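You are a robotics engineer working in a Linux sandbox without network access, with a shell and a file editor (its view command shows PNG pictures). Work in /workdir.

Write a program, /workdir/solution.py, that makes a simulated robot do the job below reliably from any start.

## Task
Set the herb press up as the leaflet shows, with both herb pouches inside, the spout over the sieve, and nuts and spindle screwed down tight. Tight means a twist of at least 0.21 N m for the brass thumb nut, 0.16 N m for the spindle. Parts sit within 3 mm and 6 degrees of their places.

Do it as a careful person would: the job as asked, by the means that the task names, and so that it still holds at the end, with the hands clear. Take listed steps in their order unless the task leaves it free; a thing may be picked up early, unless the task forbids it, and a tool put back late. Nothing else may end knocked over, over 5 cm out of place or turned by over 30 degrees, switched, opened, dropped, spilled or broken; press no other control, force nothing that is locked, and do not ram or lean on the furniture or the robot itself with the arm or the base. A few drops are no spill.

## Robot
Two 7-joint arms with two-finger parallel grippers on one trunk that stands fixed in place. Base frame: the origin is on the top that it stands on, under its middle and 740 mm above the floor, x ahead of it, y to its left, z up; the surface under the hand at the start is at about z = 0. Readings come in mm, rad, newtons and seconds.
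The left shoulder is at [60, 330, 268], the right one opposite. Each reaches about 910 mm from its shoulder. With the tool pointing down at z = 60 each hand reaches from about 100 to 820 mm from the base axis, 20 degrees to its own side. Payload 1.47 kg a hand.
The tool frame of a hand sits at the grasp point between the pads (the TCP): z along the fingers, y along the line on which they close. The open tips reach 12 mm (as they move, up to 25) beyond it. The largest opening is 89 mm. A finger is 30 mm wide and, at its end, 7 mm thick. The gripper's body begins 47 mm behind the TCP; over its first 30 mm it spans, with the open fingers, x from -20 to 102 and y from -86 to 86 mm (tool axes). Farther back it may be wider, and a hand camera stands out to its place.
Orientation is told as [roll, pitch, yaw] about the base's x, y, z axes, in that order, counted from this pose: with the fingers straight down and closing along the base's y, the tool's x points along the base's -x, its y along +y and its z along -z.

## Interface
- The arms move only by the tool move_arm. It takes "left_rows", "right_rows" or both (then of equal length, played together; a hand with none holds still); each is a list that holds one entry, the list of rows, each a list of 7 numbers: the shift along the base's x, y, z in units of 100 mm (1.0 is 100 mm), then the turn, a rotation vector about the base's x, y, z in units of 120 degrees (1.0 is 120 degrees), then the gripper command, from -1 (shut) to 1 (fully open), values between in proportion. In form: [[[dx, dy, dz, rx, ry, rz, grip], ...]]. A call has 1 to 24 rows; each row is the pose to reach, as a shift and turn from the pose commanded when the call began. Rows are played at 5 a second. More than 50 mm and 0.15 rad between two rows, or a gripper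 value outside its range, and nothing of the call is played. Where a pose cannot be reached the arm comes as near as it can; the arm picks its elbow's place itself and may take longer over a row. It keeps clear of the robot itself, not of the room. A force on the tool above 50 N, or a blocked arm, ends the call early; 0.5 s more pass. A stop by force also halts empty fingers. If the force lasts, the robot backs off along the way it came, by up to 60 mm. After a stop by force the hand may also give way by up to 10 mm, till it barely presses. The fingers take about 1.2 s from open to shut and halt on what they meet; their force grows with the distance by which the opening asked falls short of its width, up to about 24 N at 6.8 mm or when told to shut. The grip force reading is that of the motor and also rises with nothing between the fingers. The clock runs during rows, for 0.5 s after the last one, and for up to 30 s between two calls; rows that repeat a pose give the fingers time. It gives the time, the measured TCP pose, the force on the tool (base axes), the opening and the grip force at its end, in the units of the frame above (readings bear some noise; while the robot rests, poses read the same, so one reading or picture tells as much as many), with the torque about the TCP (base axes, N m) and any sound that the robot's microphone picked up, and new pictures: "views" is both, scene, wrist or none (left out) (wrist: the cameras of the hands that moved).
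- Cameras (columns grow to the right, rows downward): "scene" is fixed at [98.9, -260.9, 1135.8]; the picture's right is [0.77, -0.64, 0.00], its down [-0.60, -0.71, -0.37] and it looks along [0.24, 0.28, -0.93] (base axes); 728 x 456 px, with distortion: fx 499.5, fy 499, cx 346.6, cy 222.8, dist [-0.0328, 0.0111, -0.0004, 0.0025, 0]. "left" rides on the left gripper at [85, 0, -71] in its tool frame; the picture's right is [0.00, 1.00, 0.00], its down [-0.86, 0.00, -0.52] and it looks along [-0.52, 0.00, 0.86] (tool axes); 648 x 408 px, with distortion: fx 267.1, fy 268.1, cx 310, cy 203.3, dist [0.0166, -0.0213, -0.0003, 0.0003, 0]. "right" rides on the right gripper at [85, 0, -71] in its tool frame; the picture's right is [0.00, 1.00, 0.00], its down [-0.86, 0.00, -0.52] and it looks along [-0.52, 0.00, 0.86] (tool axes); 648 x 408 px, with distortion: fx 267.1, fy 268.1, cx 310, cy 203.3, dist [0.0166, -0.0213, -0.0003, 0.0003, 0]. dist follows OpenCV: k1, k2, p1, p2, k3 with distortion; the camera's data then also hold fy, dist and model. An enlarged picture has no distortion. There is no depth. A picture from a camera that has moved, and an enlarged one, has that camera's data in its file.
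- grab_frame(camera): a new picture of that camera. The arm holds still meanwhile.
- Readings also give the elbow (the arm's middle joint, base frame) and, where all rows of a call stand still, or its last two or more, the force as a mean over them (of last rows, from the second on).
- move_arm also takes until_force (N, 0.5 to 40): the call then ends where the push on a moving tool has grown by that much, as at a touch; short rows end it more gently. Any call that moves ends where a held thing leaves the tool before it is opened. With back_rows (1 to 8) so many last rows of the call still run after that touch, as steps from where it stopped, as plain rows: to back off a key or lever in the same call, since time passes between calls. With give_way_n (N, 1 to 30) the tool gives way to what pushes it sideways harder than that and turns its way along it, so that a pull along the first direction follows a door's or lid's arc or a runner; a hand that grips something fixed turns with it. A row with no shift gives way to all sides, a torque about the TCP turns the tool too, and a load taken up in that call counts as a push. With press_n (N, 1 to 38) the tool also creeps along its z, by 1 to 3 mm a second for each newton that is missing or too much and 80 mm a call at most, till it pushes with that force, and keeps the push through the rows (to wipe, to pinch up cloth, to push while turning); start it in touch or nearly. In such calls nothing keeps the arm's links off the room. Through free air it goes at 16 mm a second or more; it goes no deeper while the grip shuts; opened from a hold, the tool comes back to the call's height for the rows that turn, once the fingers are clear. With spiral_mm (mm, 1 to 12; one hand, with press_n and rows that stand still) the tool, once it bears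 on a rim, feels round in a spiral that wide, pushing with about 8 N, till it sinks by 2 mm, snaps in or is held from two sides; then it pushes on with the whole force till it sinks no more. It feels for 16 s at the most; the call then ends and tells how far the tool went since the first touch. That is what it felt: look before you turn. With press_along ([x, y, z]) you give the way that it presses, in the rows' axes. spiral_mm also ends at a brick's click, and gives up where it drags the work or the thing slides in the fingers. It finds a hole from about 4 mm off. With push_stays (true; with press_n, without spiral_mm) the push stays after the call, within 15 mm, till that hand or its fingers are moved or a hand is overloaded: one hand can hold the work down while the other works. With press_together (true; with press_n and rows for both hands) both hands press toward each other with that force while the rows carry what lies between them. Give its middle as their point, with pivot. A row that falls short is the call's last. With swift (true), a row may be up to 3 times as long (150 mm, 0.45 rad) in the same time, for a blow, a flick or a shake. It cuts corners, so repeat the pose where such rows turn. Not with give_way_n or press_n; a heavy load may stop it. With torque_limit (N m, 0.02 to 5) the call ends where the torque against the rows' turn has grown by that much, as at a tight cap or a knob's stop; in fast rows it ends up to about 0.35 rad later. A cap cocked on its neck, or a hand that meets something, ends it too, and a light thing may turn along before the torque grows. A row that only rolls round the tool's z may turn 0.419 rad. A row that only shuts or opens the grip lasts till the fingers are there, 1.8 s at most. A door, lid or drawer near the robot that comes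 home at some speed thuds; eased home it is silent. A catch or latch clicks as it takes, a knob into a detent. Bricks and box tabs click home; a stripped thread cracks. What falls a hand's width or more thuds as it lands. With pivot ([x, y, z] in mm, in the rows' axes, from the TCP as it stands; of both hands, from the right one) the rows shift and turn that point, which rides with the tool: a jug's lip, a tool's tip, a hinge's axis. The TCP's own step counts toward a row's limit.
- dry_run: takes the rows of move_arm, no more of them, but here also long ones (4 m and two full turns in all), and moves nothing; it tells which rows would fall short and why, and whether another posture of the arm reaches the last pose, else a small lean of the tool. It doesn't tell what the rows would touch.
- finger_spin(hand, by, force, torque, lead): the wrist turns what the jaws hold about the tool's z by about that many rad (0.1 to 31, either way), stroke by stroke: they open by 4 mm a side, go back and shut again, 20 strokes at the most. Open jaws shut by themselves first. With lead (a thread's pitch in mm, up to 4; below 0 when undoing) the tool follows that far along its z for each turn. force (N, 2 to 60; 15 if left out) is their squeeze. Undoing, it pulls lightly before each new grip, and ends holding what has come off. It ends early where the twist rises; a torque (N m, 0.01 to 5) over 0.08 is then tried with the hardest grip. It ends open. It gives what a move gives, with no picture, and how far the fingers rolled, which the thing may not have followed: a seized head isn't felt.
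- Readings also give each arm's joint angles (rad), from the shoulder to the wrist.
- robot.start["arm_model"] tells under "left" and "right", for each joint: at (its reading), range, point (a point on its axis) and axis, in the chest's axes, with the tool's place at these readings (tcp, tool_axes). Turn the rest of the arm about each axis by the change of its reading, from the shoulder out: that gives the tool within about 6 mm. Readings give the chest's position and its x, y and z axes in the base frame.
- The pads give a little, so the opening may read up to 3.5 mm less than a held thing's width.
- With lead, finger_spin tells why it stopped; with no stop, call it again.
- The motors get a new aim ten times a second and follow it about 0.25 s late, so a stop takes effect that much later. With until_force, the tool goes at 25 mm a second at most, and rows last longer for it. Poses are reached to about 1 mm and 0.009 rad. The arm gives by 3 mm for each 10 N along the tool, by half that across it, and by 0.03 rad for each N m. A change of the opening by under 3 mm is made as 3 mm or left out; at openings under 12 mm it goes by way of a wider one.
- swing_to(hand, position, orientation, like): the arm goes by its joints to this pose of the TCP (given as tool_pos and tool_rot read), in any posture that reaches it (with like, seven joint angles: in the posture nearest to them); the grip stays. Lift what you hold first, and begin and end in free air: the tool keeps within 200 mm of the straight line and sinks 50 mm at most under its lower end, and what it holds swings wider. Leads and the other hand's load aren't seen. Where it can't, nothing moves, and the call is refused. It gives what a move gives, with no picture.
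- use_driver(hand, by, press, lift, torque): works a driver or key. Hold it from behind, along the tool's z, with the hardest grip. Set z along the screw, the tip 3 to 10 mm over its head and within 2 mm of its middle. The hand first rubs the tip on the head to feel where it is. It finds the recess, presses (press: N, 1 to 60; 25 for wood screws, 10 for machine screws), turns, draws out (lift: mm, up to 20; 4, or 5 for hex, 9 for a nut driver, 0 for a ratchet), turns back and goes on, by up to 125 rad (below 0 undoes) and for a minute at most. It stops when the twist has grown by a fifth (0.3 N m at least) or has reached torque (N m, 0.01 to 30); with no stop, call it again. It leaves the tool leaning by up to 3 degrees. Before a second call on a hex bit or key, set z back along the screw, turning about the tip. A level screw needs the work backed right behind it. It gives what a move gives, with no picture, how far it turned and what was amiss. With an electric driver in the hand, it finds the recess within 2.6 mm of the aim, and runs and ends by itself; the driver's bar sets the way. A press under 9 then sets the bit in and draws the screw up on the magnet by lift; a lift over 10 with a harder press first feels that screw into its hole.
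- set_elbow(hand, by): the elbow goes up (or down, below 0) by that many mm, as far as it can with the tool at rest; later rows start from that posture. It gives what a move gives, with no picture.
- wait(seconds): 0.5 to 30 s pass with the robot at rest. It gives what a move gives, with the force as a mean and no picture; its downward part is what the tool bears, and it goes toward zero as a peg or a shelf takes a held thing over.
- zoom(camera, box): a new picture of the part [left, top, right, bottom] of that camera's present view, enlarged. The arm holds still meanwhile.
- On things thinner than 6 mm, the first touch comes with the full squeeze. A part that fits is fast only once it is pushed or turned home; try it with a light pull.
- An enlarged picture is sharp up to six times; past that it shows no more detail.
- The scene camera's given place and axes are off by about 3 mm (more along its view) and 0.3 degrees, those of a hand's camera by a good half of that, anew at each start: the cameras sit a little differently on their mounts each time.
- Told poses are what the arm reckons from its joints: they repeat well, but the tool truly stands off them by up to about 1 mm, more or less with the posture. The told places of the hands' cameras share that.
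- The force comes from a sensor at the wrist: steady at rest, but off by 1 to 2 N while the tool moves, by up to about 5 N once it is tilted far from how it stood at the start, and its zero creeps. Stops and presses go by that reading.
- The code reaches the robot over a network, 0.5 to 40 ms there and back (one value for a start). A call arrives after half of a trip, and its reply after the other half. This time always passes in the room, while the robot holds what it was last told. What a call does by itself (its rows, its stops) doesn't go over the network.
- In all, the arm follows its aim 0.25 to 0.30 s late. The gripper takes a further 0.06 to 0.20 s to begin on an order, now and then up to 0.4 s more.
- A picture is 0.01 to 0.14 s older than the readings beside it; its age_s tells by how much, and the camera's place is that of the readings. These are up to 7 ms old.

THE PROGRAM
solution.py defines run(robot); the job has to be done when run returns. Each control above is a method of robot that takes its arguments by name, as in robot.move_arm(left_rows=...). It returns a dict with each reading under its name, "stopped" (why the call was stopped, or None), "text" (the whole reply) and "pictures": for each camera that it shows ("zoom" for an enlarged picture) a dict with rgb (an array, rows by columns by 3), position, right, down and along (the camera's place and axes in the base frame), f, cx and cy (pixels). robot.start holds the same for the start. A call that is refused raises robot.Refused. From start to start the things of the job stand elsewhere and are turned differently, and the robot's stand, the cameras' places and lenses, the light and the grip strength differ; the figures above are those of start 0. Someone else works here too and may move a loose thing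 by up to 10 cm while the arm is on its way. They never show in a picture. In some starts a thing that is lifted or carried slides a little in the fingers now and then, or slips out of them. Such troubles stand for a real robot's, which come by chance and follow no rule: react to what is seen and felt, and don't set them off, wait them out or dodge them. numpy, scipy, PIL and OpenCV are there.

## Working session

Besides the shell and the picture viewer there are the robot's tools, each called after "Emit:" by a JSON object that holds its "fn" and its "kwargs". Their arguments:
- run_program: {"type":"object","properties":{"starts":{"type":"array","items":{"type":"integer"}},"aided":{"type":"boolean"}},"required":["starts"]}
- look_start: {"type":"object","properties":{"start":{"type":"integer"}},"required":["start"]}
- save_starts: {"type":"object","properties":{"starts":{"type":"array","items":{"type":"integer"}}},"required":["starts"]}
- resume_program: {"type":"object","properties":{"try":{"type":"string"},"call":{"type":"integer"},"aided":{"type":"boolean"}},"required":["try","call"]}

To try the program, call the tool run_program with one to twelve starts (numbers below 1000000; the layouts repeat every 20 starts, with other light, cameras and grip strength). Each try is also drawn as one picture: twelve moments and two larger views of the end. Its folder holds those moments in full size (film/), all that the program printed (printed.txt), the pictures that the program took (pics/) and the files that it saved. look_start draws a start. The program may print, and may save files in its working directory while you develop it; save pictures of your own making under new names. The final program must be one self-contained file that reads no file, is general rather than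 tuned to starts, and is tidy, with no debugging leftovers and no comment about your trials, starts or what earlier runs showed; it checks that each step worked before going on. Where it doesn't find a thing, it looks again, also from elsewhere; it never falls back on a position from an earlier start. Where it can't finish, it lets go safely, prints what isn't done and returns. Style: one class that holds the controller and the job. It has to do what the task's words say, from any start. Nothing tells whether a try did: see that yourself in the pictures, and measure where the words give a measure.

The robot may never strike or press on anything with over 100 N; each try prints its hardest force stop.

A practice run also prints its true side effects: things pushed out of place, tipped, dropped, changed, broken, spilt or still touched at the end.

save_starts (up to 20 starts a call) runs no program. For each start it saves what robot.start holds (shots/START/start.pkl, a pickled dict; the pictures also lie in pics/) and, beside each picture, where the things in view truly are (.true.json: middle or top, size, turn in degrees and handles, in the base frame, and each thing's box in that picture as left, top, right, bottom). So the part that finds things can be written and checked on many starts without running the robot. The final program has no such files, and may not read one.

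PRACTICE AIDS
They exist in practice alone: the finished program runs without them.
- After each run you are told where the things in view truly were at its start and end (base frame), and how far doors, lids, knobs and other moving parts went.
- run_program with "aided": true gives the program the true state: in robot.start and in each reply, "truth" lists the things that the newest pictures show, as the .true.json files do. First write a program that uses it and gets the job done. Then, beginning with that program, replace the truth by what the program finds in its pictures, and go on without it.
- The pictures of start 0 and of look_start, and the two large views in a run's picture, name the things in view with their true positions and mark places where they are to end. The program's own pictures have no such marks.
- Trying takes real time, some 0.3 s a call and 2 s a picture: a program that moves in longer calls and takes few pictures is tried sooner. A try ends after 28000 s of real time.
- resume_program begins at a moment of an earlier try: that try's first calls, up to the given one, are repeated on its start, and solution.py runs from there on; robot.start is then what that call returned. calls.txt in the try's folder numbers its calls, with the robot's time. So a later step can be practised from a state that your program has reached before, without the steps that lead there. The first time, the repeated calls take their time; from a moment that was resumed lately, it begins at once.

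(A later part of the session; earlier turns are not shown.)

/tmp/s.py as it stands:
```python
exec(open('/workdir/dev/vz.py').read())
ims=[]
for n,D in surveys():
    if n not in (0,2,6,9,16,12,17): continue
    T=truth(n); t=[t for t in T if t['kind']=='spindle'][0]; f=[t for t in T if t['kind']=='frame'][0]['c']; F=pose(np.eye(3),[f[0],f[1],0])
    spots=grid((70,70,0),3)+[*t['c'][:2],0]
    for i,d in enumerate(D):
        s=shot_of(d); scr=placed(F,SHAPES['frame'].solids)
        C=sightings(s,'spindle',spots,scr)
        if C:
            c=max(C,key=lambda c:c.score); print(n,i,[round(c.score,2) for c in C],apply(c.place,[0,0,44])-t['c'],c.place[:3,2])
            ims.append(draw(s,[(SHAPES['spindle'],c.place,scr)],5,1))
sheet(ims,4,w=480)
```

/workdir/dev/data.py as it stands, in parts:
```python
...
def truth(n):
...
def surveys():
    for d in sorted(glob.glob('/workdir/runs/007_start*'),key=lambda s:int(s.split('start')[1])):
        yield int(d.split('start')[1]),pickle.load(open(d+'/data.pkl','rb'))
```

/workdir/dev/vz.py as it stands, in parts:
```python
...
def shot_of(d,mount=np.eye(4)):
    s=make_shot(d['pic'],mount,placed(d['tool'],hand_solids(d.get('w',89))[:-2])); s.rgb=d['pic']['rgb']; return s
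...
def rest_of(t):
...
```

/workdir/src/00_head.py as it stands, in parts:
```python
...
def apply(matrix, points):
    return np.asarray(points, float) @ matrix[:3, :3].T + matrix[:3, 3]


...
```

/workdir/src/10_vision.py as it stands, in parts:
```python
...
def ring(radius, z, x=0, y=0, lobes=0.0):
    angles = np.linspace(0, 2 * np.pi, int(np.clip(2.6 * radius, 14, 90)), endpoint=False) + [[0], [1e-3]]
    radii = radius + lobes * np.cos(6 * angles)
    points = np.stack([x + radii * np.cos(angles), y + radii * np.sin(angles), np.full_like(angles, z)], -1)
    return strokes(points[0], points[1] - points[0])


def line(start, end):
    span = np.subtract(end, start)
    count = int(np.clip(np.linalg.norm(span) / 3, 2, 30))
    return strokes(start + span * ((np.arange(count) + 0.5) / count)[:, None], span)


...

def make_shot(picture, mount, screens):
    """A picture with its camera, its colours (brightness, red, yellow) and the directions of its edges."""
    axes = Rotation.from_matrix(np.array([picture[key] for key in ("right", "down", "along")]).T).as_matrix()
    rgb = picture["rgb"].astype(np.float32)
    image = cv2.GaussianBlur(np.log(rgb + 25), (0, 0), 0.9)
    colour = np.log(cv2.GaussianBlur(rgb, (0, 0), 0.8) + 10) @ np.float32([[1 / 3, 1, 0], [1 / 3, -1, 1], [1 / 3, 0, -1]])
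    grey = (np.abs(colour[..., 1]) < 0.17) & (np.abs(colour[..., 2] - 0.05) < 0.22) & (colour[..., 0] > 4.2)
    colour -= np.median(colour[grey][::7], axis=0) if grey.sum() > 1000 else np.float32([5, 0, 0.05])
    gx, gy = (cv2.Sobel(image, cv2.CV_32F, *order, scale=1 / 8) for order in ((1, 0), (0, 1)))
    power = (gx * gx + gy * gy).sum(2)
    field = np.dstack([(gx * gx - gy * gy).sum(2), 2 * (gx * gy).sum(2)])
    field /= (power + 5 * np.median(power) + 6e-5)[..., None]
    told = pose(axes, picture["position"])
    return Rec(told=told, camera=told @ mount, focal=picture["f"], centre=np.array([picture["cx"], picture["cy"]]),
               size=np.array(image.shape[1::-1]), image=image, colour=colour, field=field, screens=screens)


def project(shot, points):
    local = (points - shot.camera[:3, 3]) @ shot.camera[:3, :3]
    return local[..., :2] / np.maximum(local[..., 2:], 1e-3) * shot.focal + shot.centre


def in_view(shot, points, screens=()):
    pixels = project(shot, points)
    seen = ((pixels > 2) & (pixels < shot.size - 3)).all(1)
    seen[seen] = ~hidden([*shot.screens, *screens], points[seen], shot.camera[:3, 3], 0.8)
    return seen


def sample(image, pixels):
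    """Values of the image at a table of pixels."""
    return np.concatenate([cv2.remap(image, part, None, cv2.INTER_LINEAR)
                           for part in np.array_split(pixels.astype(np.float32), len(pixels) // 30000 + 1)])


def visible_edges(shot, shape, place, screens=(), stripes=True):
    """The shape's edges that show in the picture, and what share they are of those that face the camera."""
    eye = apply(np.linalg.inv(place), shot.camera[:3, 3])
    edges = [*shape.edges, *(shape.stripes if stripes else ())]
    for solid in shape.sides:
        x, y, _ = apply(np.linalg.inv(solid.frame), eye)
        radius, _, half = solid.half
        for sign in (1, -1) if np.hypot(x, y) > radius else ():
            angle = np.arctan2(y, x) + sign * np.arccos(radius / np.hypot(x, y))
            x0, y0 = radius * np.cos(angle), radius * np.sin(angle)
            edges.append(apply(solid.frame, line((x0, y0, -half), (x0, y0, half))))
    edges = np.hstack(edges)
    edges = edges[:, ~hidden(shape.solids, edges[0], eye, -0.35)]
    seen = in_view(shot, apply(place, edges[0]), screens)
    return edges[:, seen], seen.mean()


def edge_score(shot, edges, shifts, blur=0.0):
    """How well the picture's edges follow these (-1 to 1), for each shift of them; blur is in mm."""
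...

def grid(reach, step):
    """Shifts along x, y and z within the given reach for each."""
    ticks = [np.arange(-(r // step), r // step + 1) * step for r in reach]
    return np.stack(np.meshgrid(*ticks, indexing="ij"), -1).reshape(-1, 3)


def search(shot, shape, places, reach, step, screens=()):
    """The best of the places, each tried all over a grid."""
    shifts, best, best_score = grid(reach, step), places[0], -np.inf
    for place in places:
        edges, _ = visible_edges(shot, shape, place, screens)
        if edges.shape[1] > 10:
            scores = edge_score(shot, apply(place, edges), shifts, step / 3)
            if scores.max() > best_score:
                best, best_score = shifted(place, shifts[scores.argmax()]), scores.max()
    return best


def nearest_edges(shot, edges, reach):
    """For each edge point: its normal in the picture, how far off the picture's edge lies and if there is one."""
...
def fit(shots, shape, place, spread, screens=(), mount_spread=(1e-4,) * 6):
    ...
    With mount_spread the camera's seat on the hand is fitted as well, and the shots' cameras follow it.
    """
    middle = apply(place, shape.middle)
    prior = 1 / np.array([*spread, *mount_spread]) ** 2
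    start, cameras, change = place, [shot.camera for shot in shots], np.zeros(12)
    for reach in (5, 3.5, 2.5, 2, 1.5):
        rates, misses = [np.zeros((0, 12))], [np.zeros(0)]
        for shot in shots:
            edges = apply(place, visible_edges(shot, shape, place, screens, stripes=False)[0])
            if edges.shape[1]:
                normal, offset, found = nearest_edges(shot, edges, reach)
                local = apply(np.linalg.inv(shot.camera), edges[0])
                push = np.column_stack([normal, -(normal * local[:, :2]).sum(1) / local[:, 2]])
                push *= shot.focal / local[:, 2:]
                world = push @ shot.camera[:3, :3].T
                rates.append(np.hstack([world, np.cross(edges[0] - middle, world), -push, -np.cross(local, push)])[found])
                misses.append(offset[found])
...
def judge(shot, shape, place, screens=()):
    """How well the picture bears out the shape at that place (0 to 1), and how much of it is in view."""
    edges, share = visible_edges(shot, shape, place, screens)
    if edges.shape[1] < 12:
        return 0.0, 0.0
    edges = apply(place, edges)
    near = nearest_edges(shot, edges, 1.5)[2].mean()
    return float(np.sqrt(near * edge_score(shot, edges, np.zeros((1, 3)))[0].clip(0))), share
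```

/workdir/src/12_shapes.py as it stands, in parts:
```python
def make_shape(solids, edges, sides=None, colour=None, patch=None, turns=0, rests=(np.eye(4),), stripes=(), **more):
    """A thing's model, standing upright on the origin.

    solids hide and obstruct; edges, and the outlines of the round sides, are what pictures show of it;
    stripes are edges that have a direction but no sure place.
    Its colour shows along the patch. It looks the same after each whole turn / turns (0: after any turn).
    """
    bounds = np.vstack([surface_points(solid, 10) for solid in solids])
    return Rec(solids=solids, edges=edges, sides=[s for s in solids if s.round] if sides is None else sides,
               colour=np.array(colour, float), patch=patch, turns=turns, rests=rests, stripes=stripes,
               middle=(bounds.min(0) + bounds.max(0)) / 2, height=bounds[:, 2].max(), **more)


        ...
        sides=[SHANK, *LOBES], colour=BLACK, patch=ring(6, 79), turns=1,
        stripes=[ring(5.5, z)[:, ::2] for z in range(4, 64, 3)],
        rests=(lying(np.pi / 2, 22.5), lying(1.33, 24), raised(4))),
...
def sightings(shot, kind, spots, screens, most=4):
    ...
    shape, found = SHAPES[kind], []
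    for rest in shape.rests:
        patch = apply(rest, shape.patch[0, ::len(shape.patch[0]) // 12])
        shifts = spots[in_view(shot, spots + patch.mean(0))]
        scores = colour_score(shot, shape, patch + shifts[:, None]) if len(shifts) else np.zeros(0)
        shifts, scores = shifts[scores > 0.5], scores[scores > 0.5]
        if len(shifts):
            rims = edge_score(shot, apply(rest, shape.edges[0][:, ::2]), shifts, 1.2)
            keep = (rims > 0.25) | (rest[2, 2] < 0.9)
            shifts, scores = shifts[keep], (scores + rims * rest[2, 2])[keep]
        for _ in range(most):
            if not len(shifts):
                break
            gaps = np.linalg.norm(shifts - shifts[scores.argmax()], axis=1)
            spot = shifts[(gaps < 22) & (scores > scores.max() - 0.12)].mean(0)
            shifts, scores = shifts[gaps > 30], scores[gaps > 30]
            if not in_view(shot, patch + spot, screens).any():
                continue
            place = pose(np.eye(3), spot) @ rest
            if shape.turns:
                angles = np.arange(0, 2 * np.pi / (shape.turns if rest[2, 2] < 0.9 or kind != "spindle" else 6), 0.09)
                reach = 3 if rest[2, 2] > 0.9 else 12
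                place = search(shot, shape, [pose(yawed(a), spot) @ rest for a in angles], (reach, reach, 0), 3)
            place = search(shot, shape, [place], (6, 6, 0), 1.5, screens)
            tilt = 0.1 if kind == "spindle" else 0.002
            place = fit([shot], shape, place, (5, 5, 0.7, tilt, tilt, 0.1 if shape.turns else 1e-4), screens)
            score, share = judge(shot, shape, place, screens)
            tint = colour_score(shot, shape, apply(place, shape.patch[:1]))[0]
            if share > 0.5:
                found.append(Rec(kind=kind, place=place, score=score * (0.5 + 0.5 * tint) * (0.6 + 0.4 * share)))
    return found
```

View /workdir/dev/a.png

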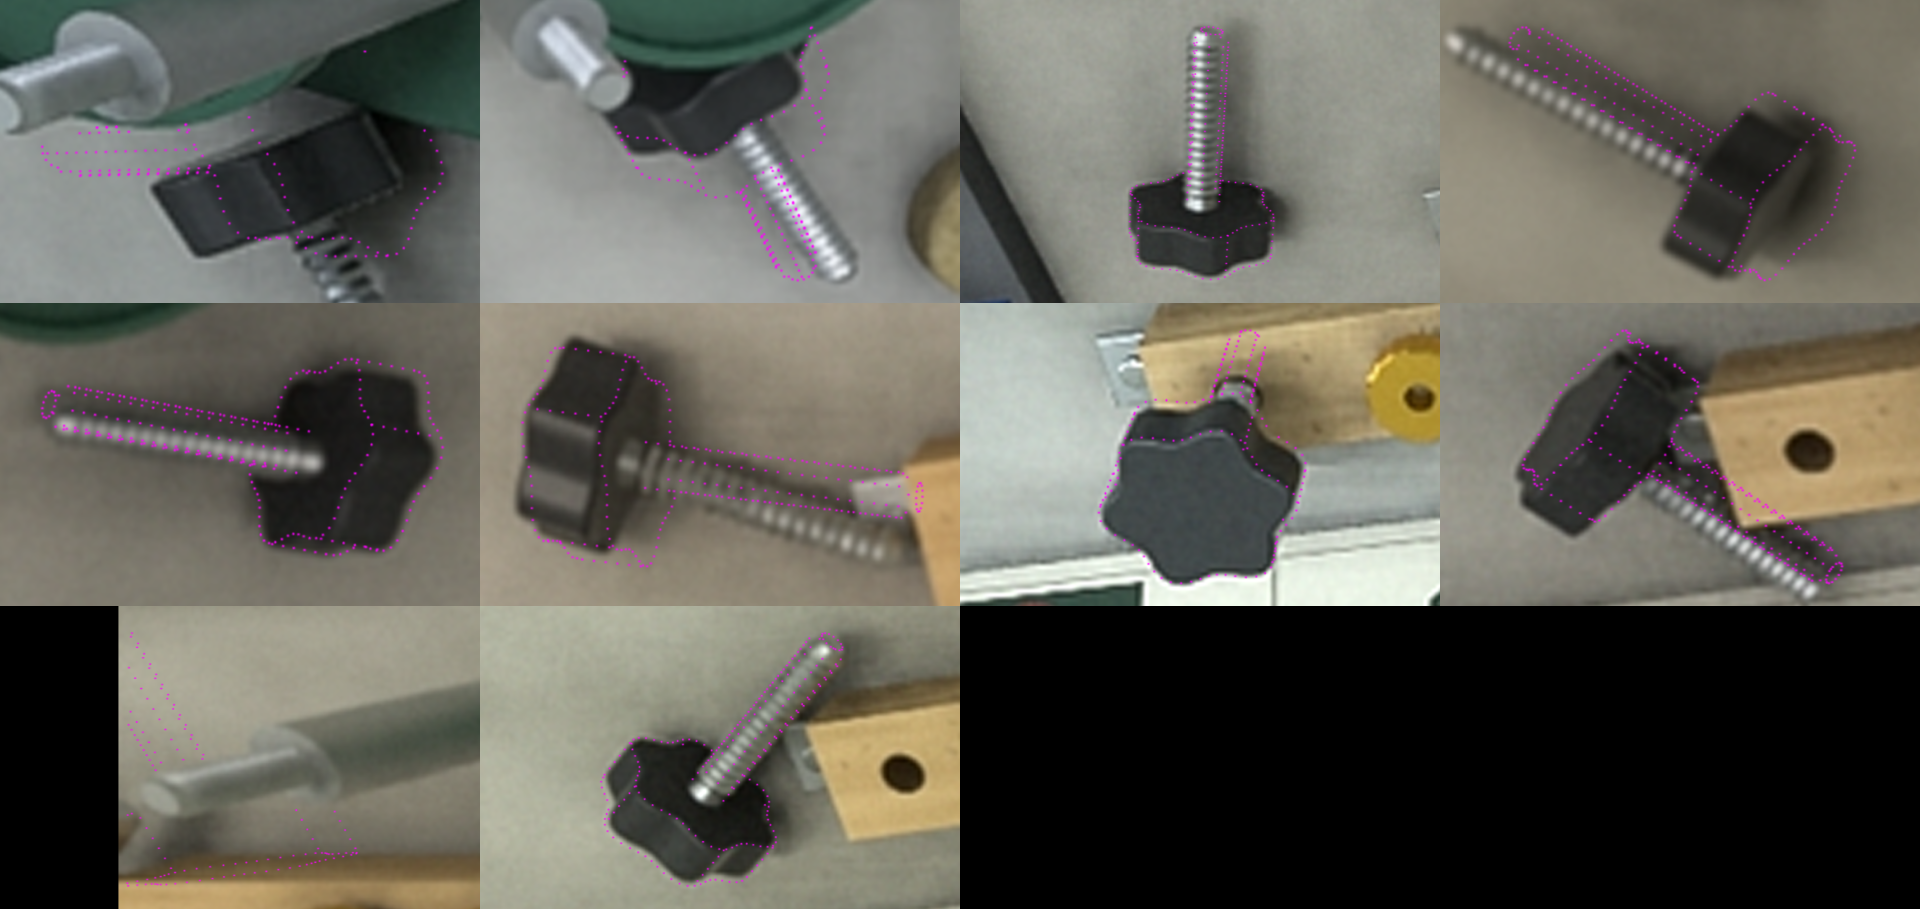

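```bash
cd /workdir; python3 - <<'E'
s=open('src/12_shapes.py').read()
s=s.replace("rests=(np.eye(4),), stripes=(), **more):","rests=(np.eye(4),), areas=(), **more):")
s=s.replace("stripes=stripes,","areas=areas,")
s=s.replace(";\n    stripes are edges that have a direction but no sure place.\n",";\n    areas, if given, are points that look dark and points that look ribbed.\n")
s=s.replace("stripes=[ring(5.5, z)[:, ::2] for z in range(4, 64, 3)],","areas=(np.vstack([ring(21.5, z, lobes=2)[0, ::2] for z in (71, 87)]), line((0, 0, 0), (0, 0, 56))[0]),")
s=s.replace("keep = (rims > 0.25) | (rest[2, 2] < 0.9)","keep = (rims > 0.15) | (rest[2, 2] < 0.9)")
s=s.replace("score * (0.5 + 0.5 * tint)","score * min(1, 0.5 + 0.7 * tint)")
open('src/12_shapes.py','w').write(s)
s=open('src/10_vision.py').read()
s=s.replace(", screens=(), stripes=True):",", screens=()):")
s=s.replace("    edges = [*shape.edges, *(shape.stripes if stripes else ())]\n","    edges = list(shape.edges)\n")
s=s.replace(", screens, stripes=False)",", screens)")
s=s.replace('''    field /= (power + 5 * np.median(power) + 6e-5)[..., None]
''','''    soft = sum((cv2.GaussianBlur(slope, (0, 0), 3) ** 2).sum(2) for slope in (gx, gy))
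    sharp = (power - soft).clip(0) / (power + 5 * np.median(power) + 6e-5)
    field *= (sharp / (power + 1e-9))[..., None]
    areas = [(-2 * colour[..., 0] - 0.9).clip(0, 1), cv2.GaussianBlur((np.sqrt(power) / 0.12).clip(0, 1) * sharp, (0, 0), 1.2)]
''')
s=s.replace("field=field, screens=screens)","field=field, areas=areas,\n               screens=screens)")
s=s.replace('''def grid(''','''def area_score(shot, shape, place, shifts, screens):
    """How dark and how ribbed the picture is where the shape is so (0 to 1), for each shift."""
    total = np.zeros(len(shifts))
    for image, points in zip(shot.areas, shape.areas):
        points = apply(place, points)
        seen = in_view(shot, points, screens)
        values = sample(image, project(shot, points + shifts[:, None]))
        total += np.where(seen, values, 0.4).mean(1) / 2
    return total


def grid(''')
s=s.replace('''            scores = edge_score(shot, apply(place, edges), shifts, step / 3)
''','''            scores = edge_score(shot, apply(place, edges), shifts, step / 3)
            scores += area_score(shot, shape, place, shifts, screens)
''')
s=s.replace('''    near = nearest_edges(shot, edges, 1.5)[2].mean()
    return float(np.sqrt(near * edge_score(shot, edges, np.zeros((1, 3)))[0].clip(0))), share
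''','''    still = np.zeros((1, 3))
    score = np.sqrt(nearest_edges(shot, edges, 1.5)[2].mean() * edge_score(shot, edges, still)[0].clip(0))
    if shape.areas:
        score = (score + area_score(shot, shape, place, still, screens)[0]) / 1.8
    return float(score), share
''')
open('src/10_vision.py','w').write(s)
s=open('src/12_shapes.py').read()
s=s.replace("(reach, reach, 0), 3)","(reach, reach, 0), 3, screens if shape.areas else ())")
open('src/12_shapes.py','w').write(s)
E
sed -i 's/round(c.score,2)/round(float(c.score),2)/' /tmp/s.py; python3 /tmp/s.py
```

```text
0 0 [0.85, 0.85, 0.76, 0.52, 0.65, 0.62, 0.21, 0.28, 0.17] [ 1.94 -2.85 -0.41] [-0.83 -0.56 -0.05]
0 3 [0.48, 0.25, 0.34] [-1.83  0.93 -0.54] [-0.84 -0.55  0.01]
2 2 [0.8, 0.71, 0.8, 0.14, 0.7, 0.77, 0.45, 0.27] [ 2.31 -3.03 -0.6 ] [ 0.93 -0.37  0.04]
6 0 [0.67, 0.68, 0.31, 0.59, 0.47, 0.44] [ 0.38  0.56 -0.48] [ 0.31  0.95 -0.02]
6 3 [0.7, 0.7, 0.7, 0.32, 0.69, 0.75, 0.69] [ 1.99 -0.18 -7.11] [0.2  0.97 0.11]
9 2 [0.7, 0.63, 0.13, 0.62, 0.59, 0.14] [ 0.13  0.08 -0.63] [-0.5  -0.87  0.04]
12 2 [0.55, 0.58, 0.58, 0.49, 0.61, 0.57, 0.47, 0.59, 0.75, 0.48] [-2.95  1.6  -0.09] [ 0.06 -0.    1.  ]
16 2 [0.64, 0.73, 0.66, 0.25, 0.75, 0.66, 0.21, 0.41, 0.53] [-0.99  2.58 -3.21] [-0.81 -0.56  0.16]
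17 2 [0.76, 0.76, 0.76, 0.52, 0.7, 0.58, 0.19, 0.65, 0.49] [-1.94 -0.57 -0.62] [ 0.59 -0.8   0.04]
```

View /workdir/dev/a.png

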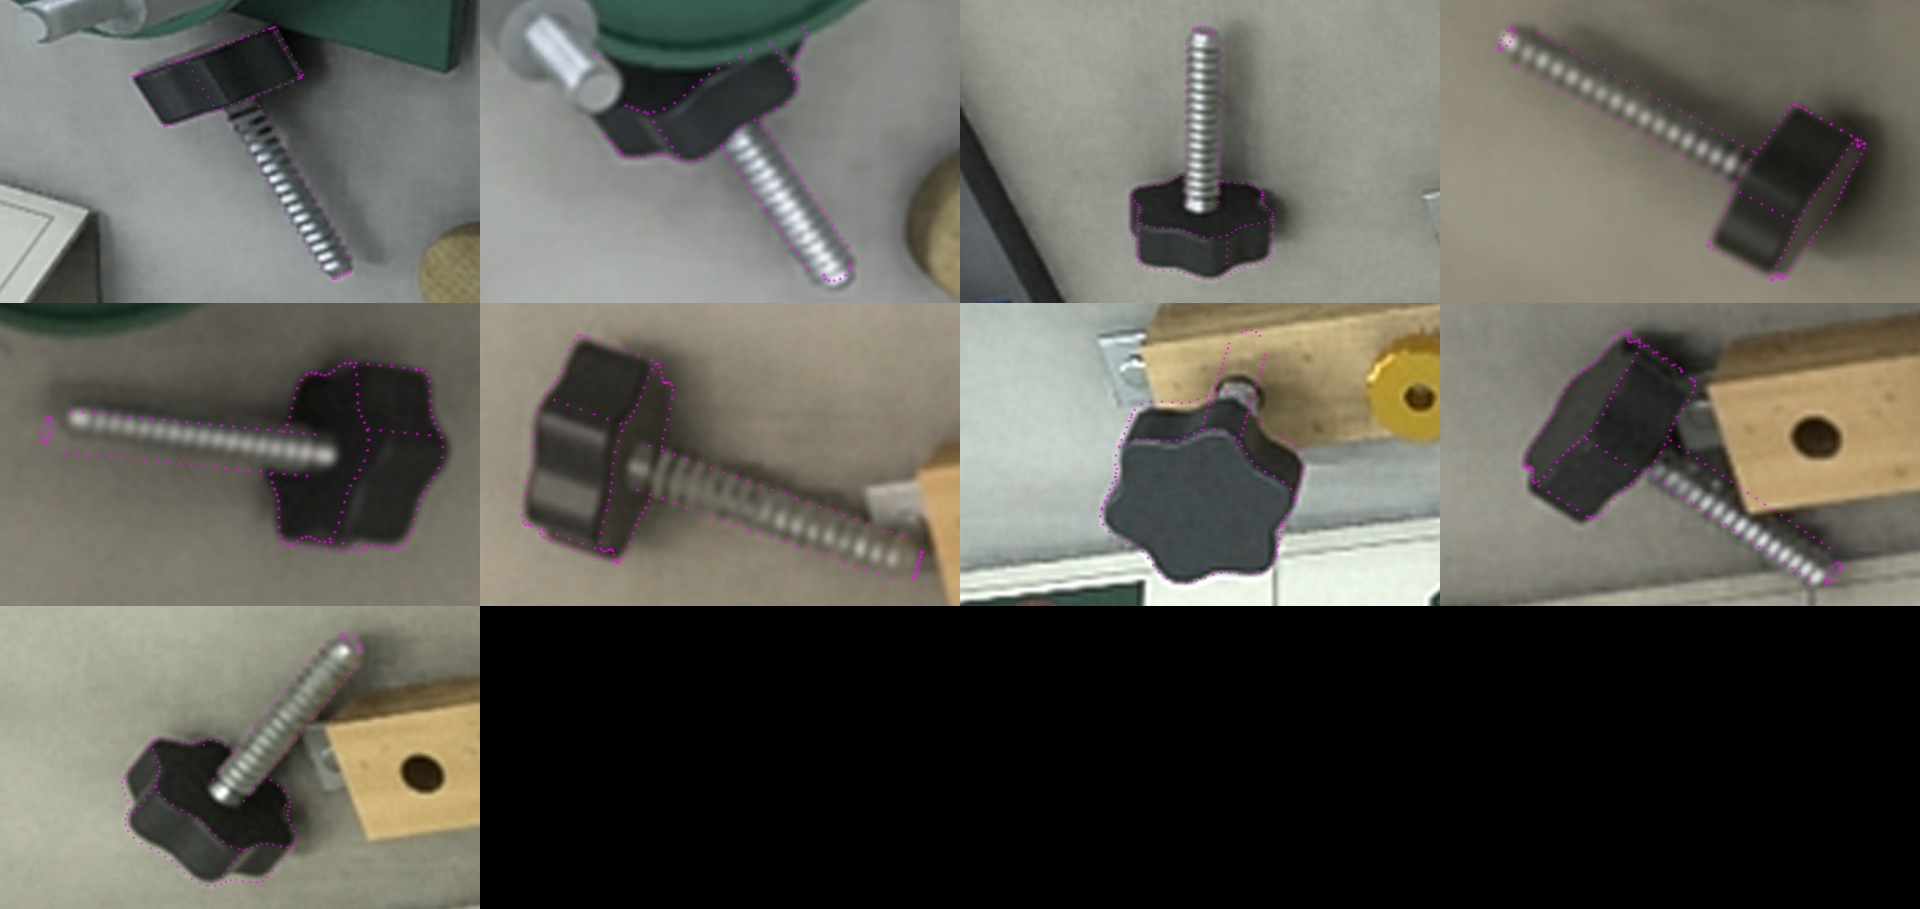

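```bash
cd /workdir; cat > /tmp/s.py <<'E'
exec(open('/workdir/dev/vz.py').read())
ims=[]
for n,D in surveys():
    if n not in (11,0,17): continue
    L=rest_of([t for t in truth(n) if t['kind']=='leaflet'][0])
    for i in (2,0):
        s=shot_of(D[i]); u,v=np.meshgrid(np.arange(240,-240,-.5),np.arange(200,-30,-.5))
        P=apply(L@BOARD,np.stack([0*u,u,v],-1)); im=sample(s.rgb,project(s,P))[:,:,::-1].copy()
        for k in range(-200,201,50): cv2.line(im,(int((240-k)*2),400),(int((240-k)*2),415),(0,0,255),1)
        for k in range(0,201,50): cv2.line(im,(40,int((200-k)*2)),(70,int((200-k)*2)),(0,0,255),1); cv2.line(im,(890,int((200-k)*2)),(920,int((200-k)*2)),(0,0,255),1)
        ims.append(im)
cv2.imwrite('dev/a.png',np.vstack([np.hstack(ims[i:i+2]) for i in (0,2,4)]))
E
python3 /tmp/s.py
```

```text
(no output)
```

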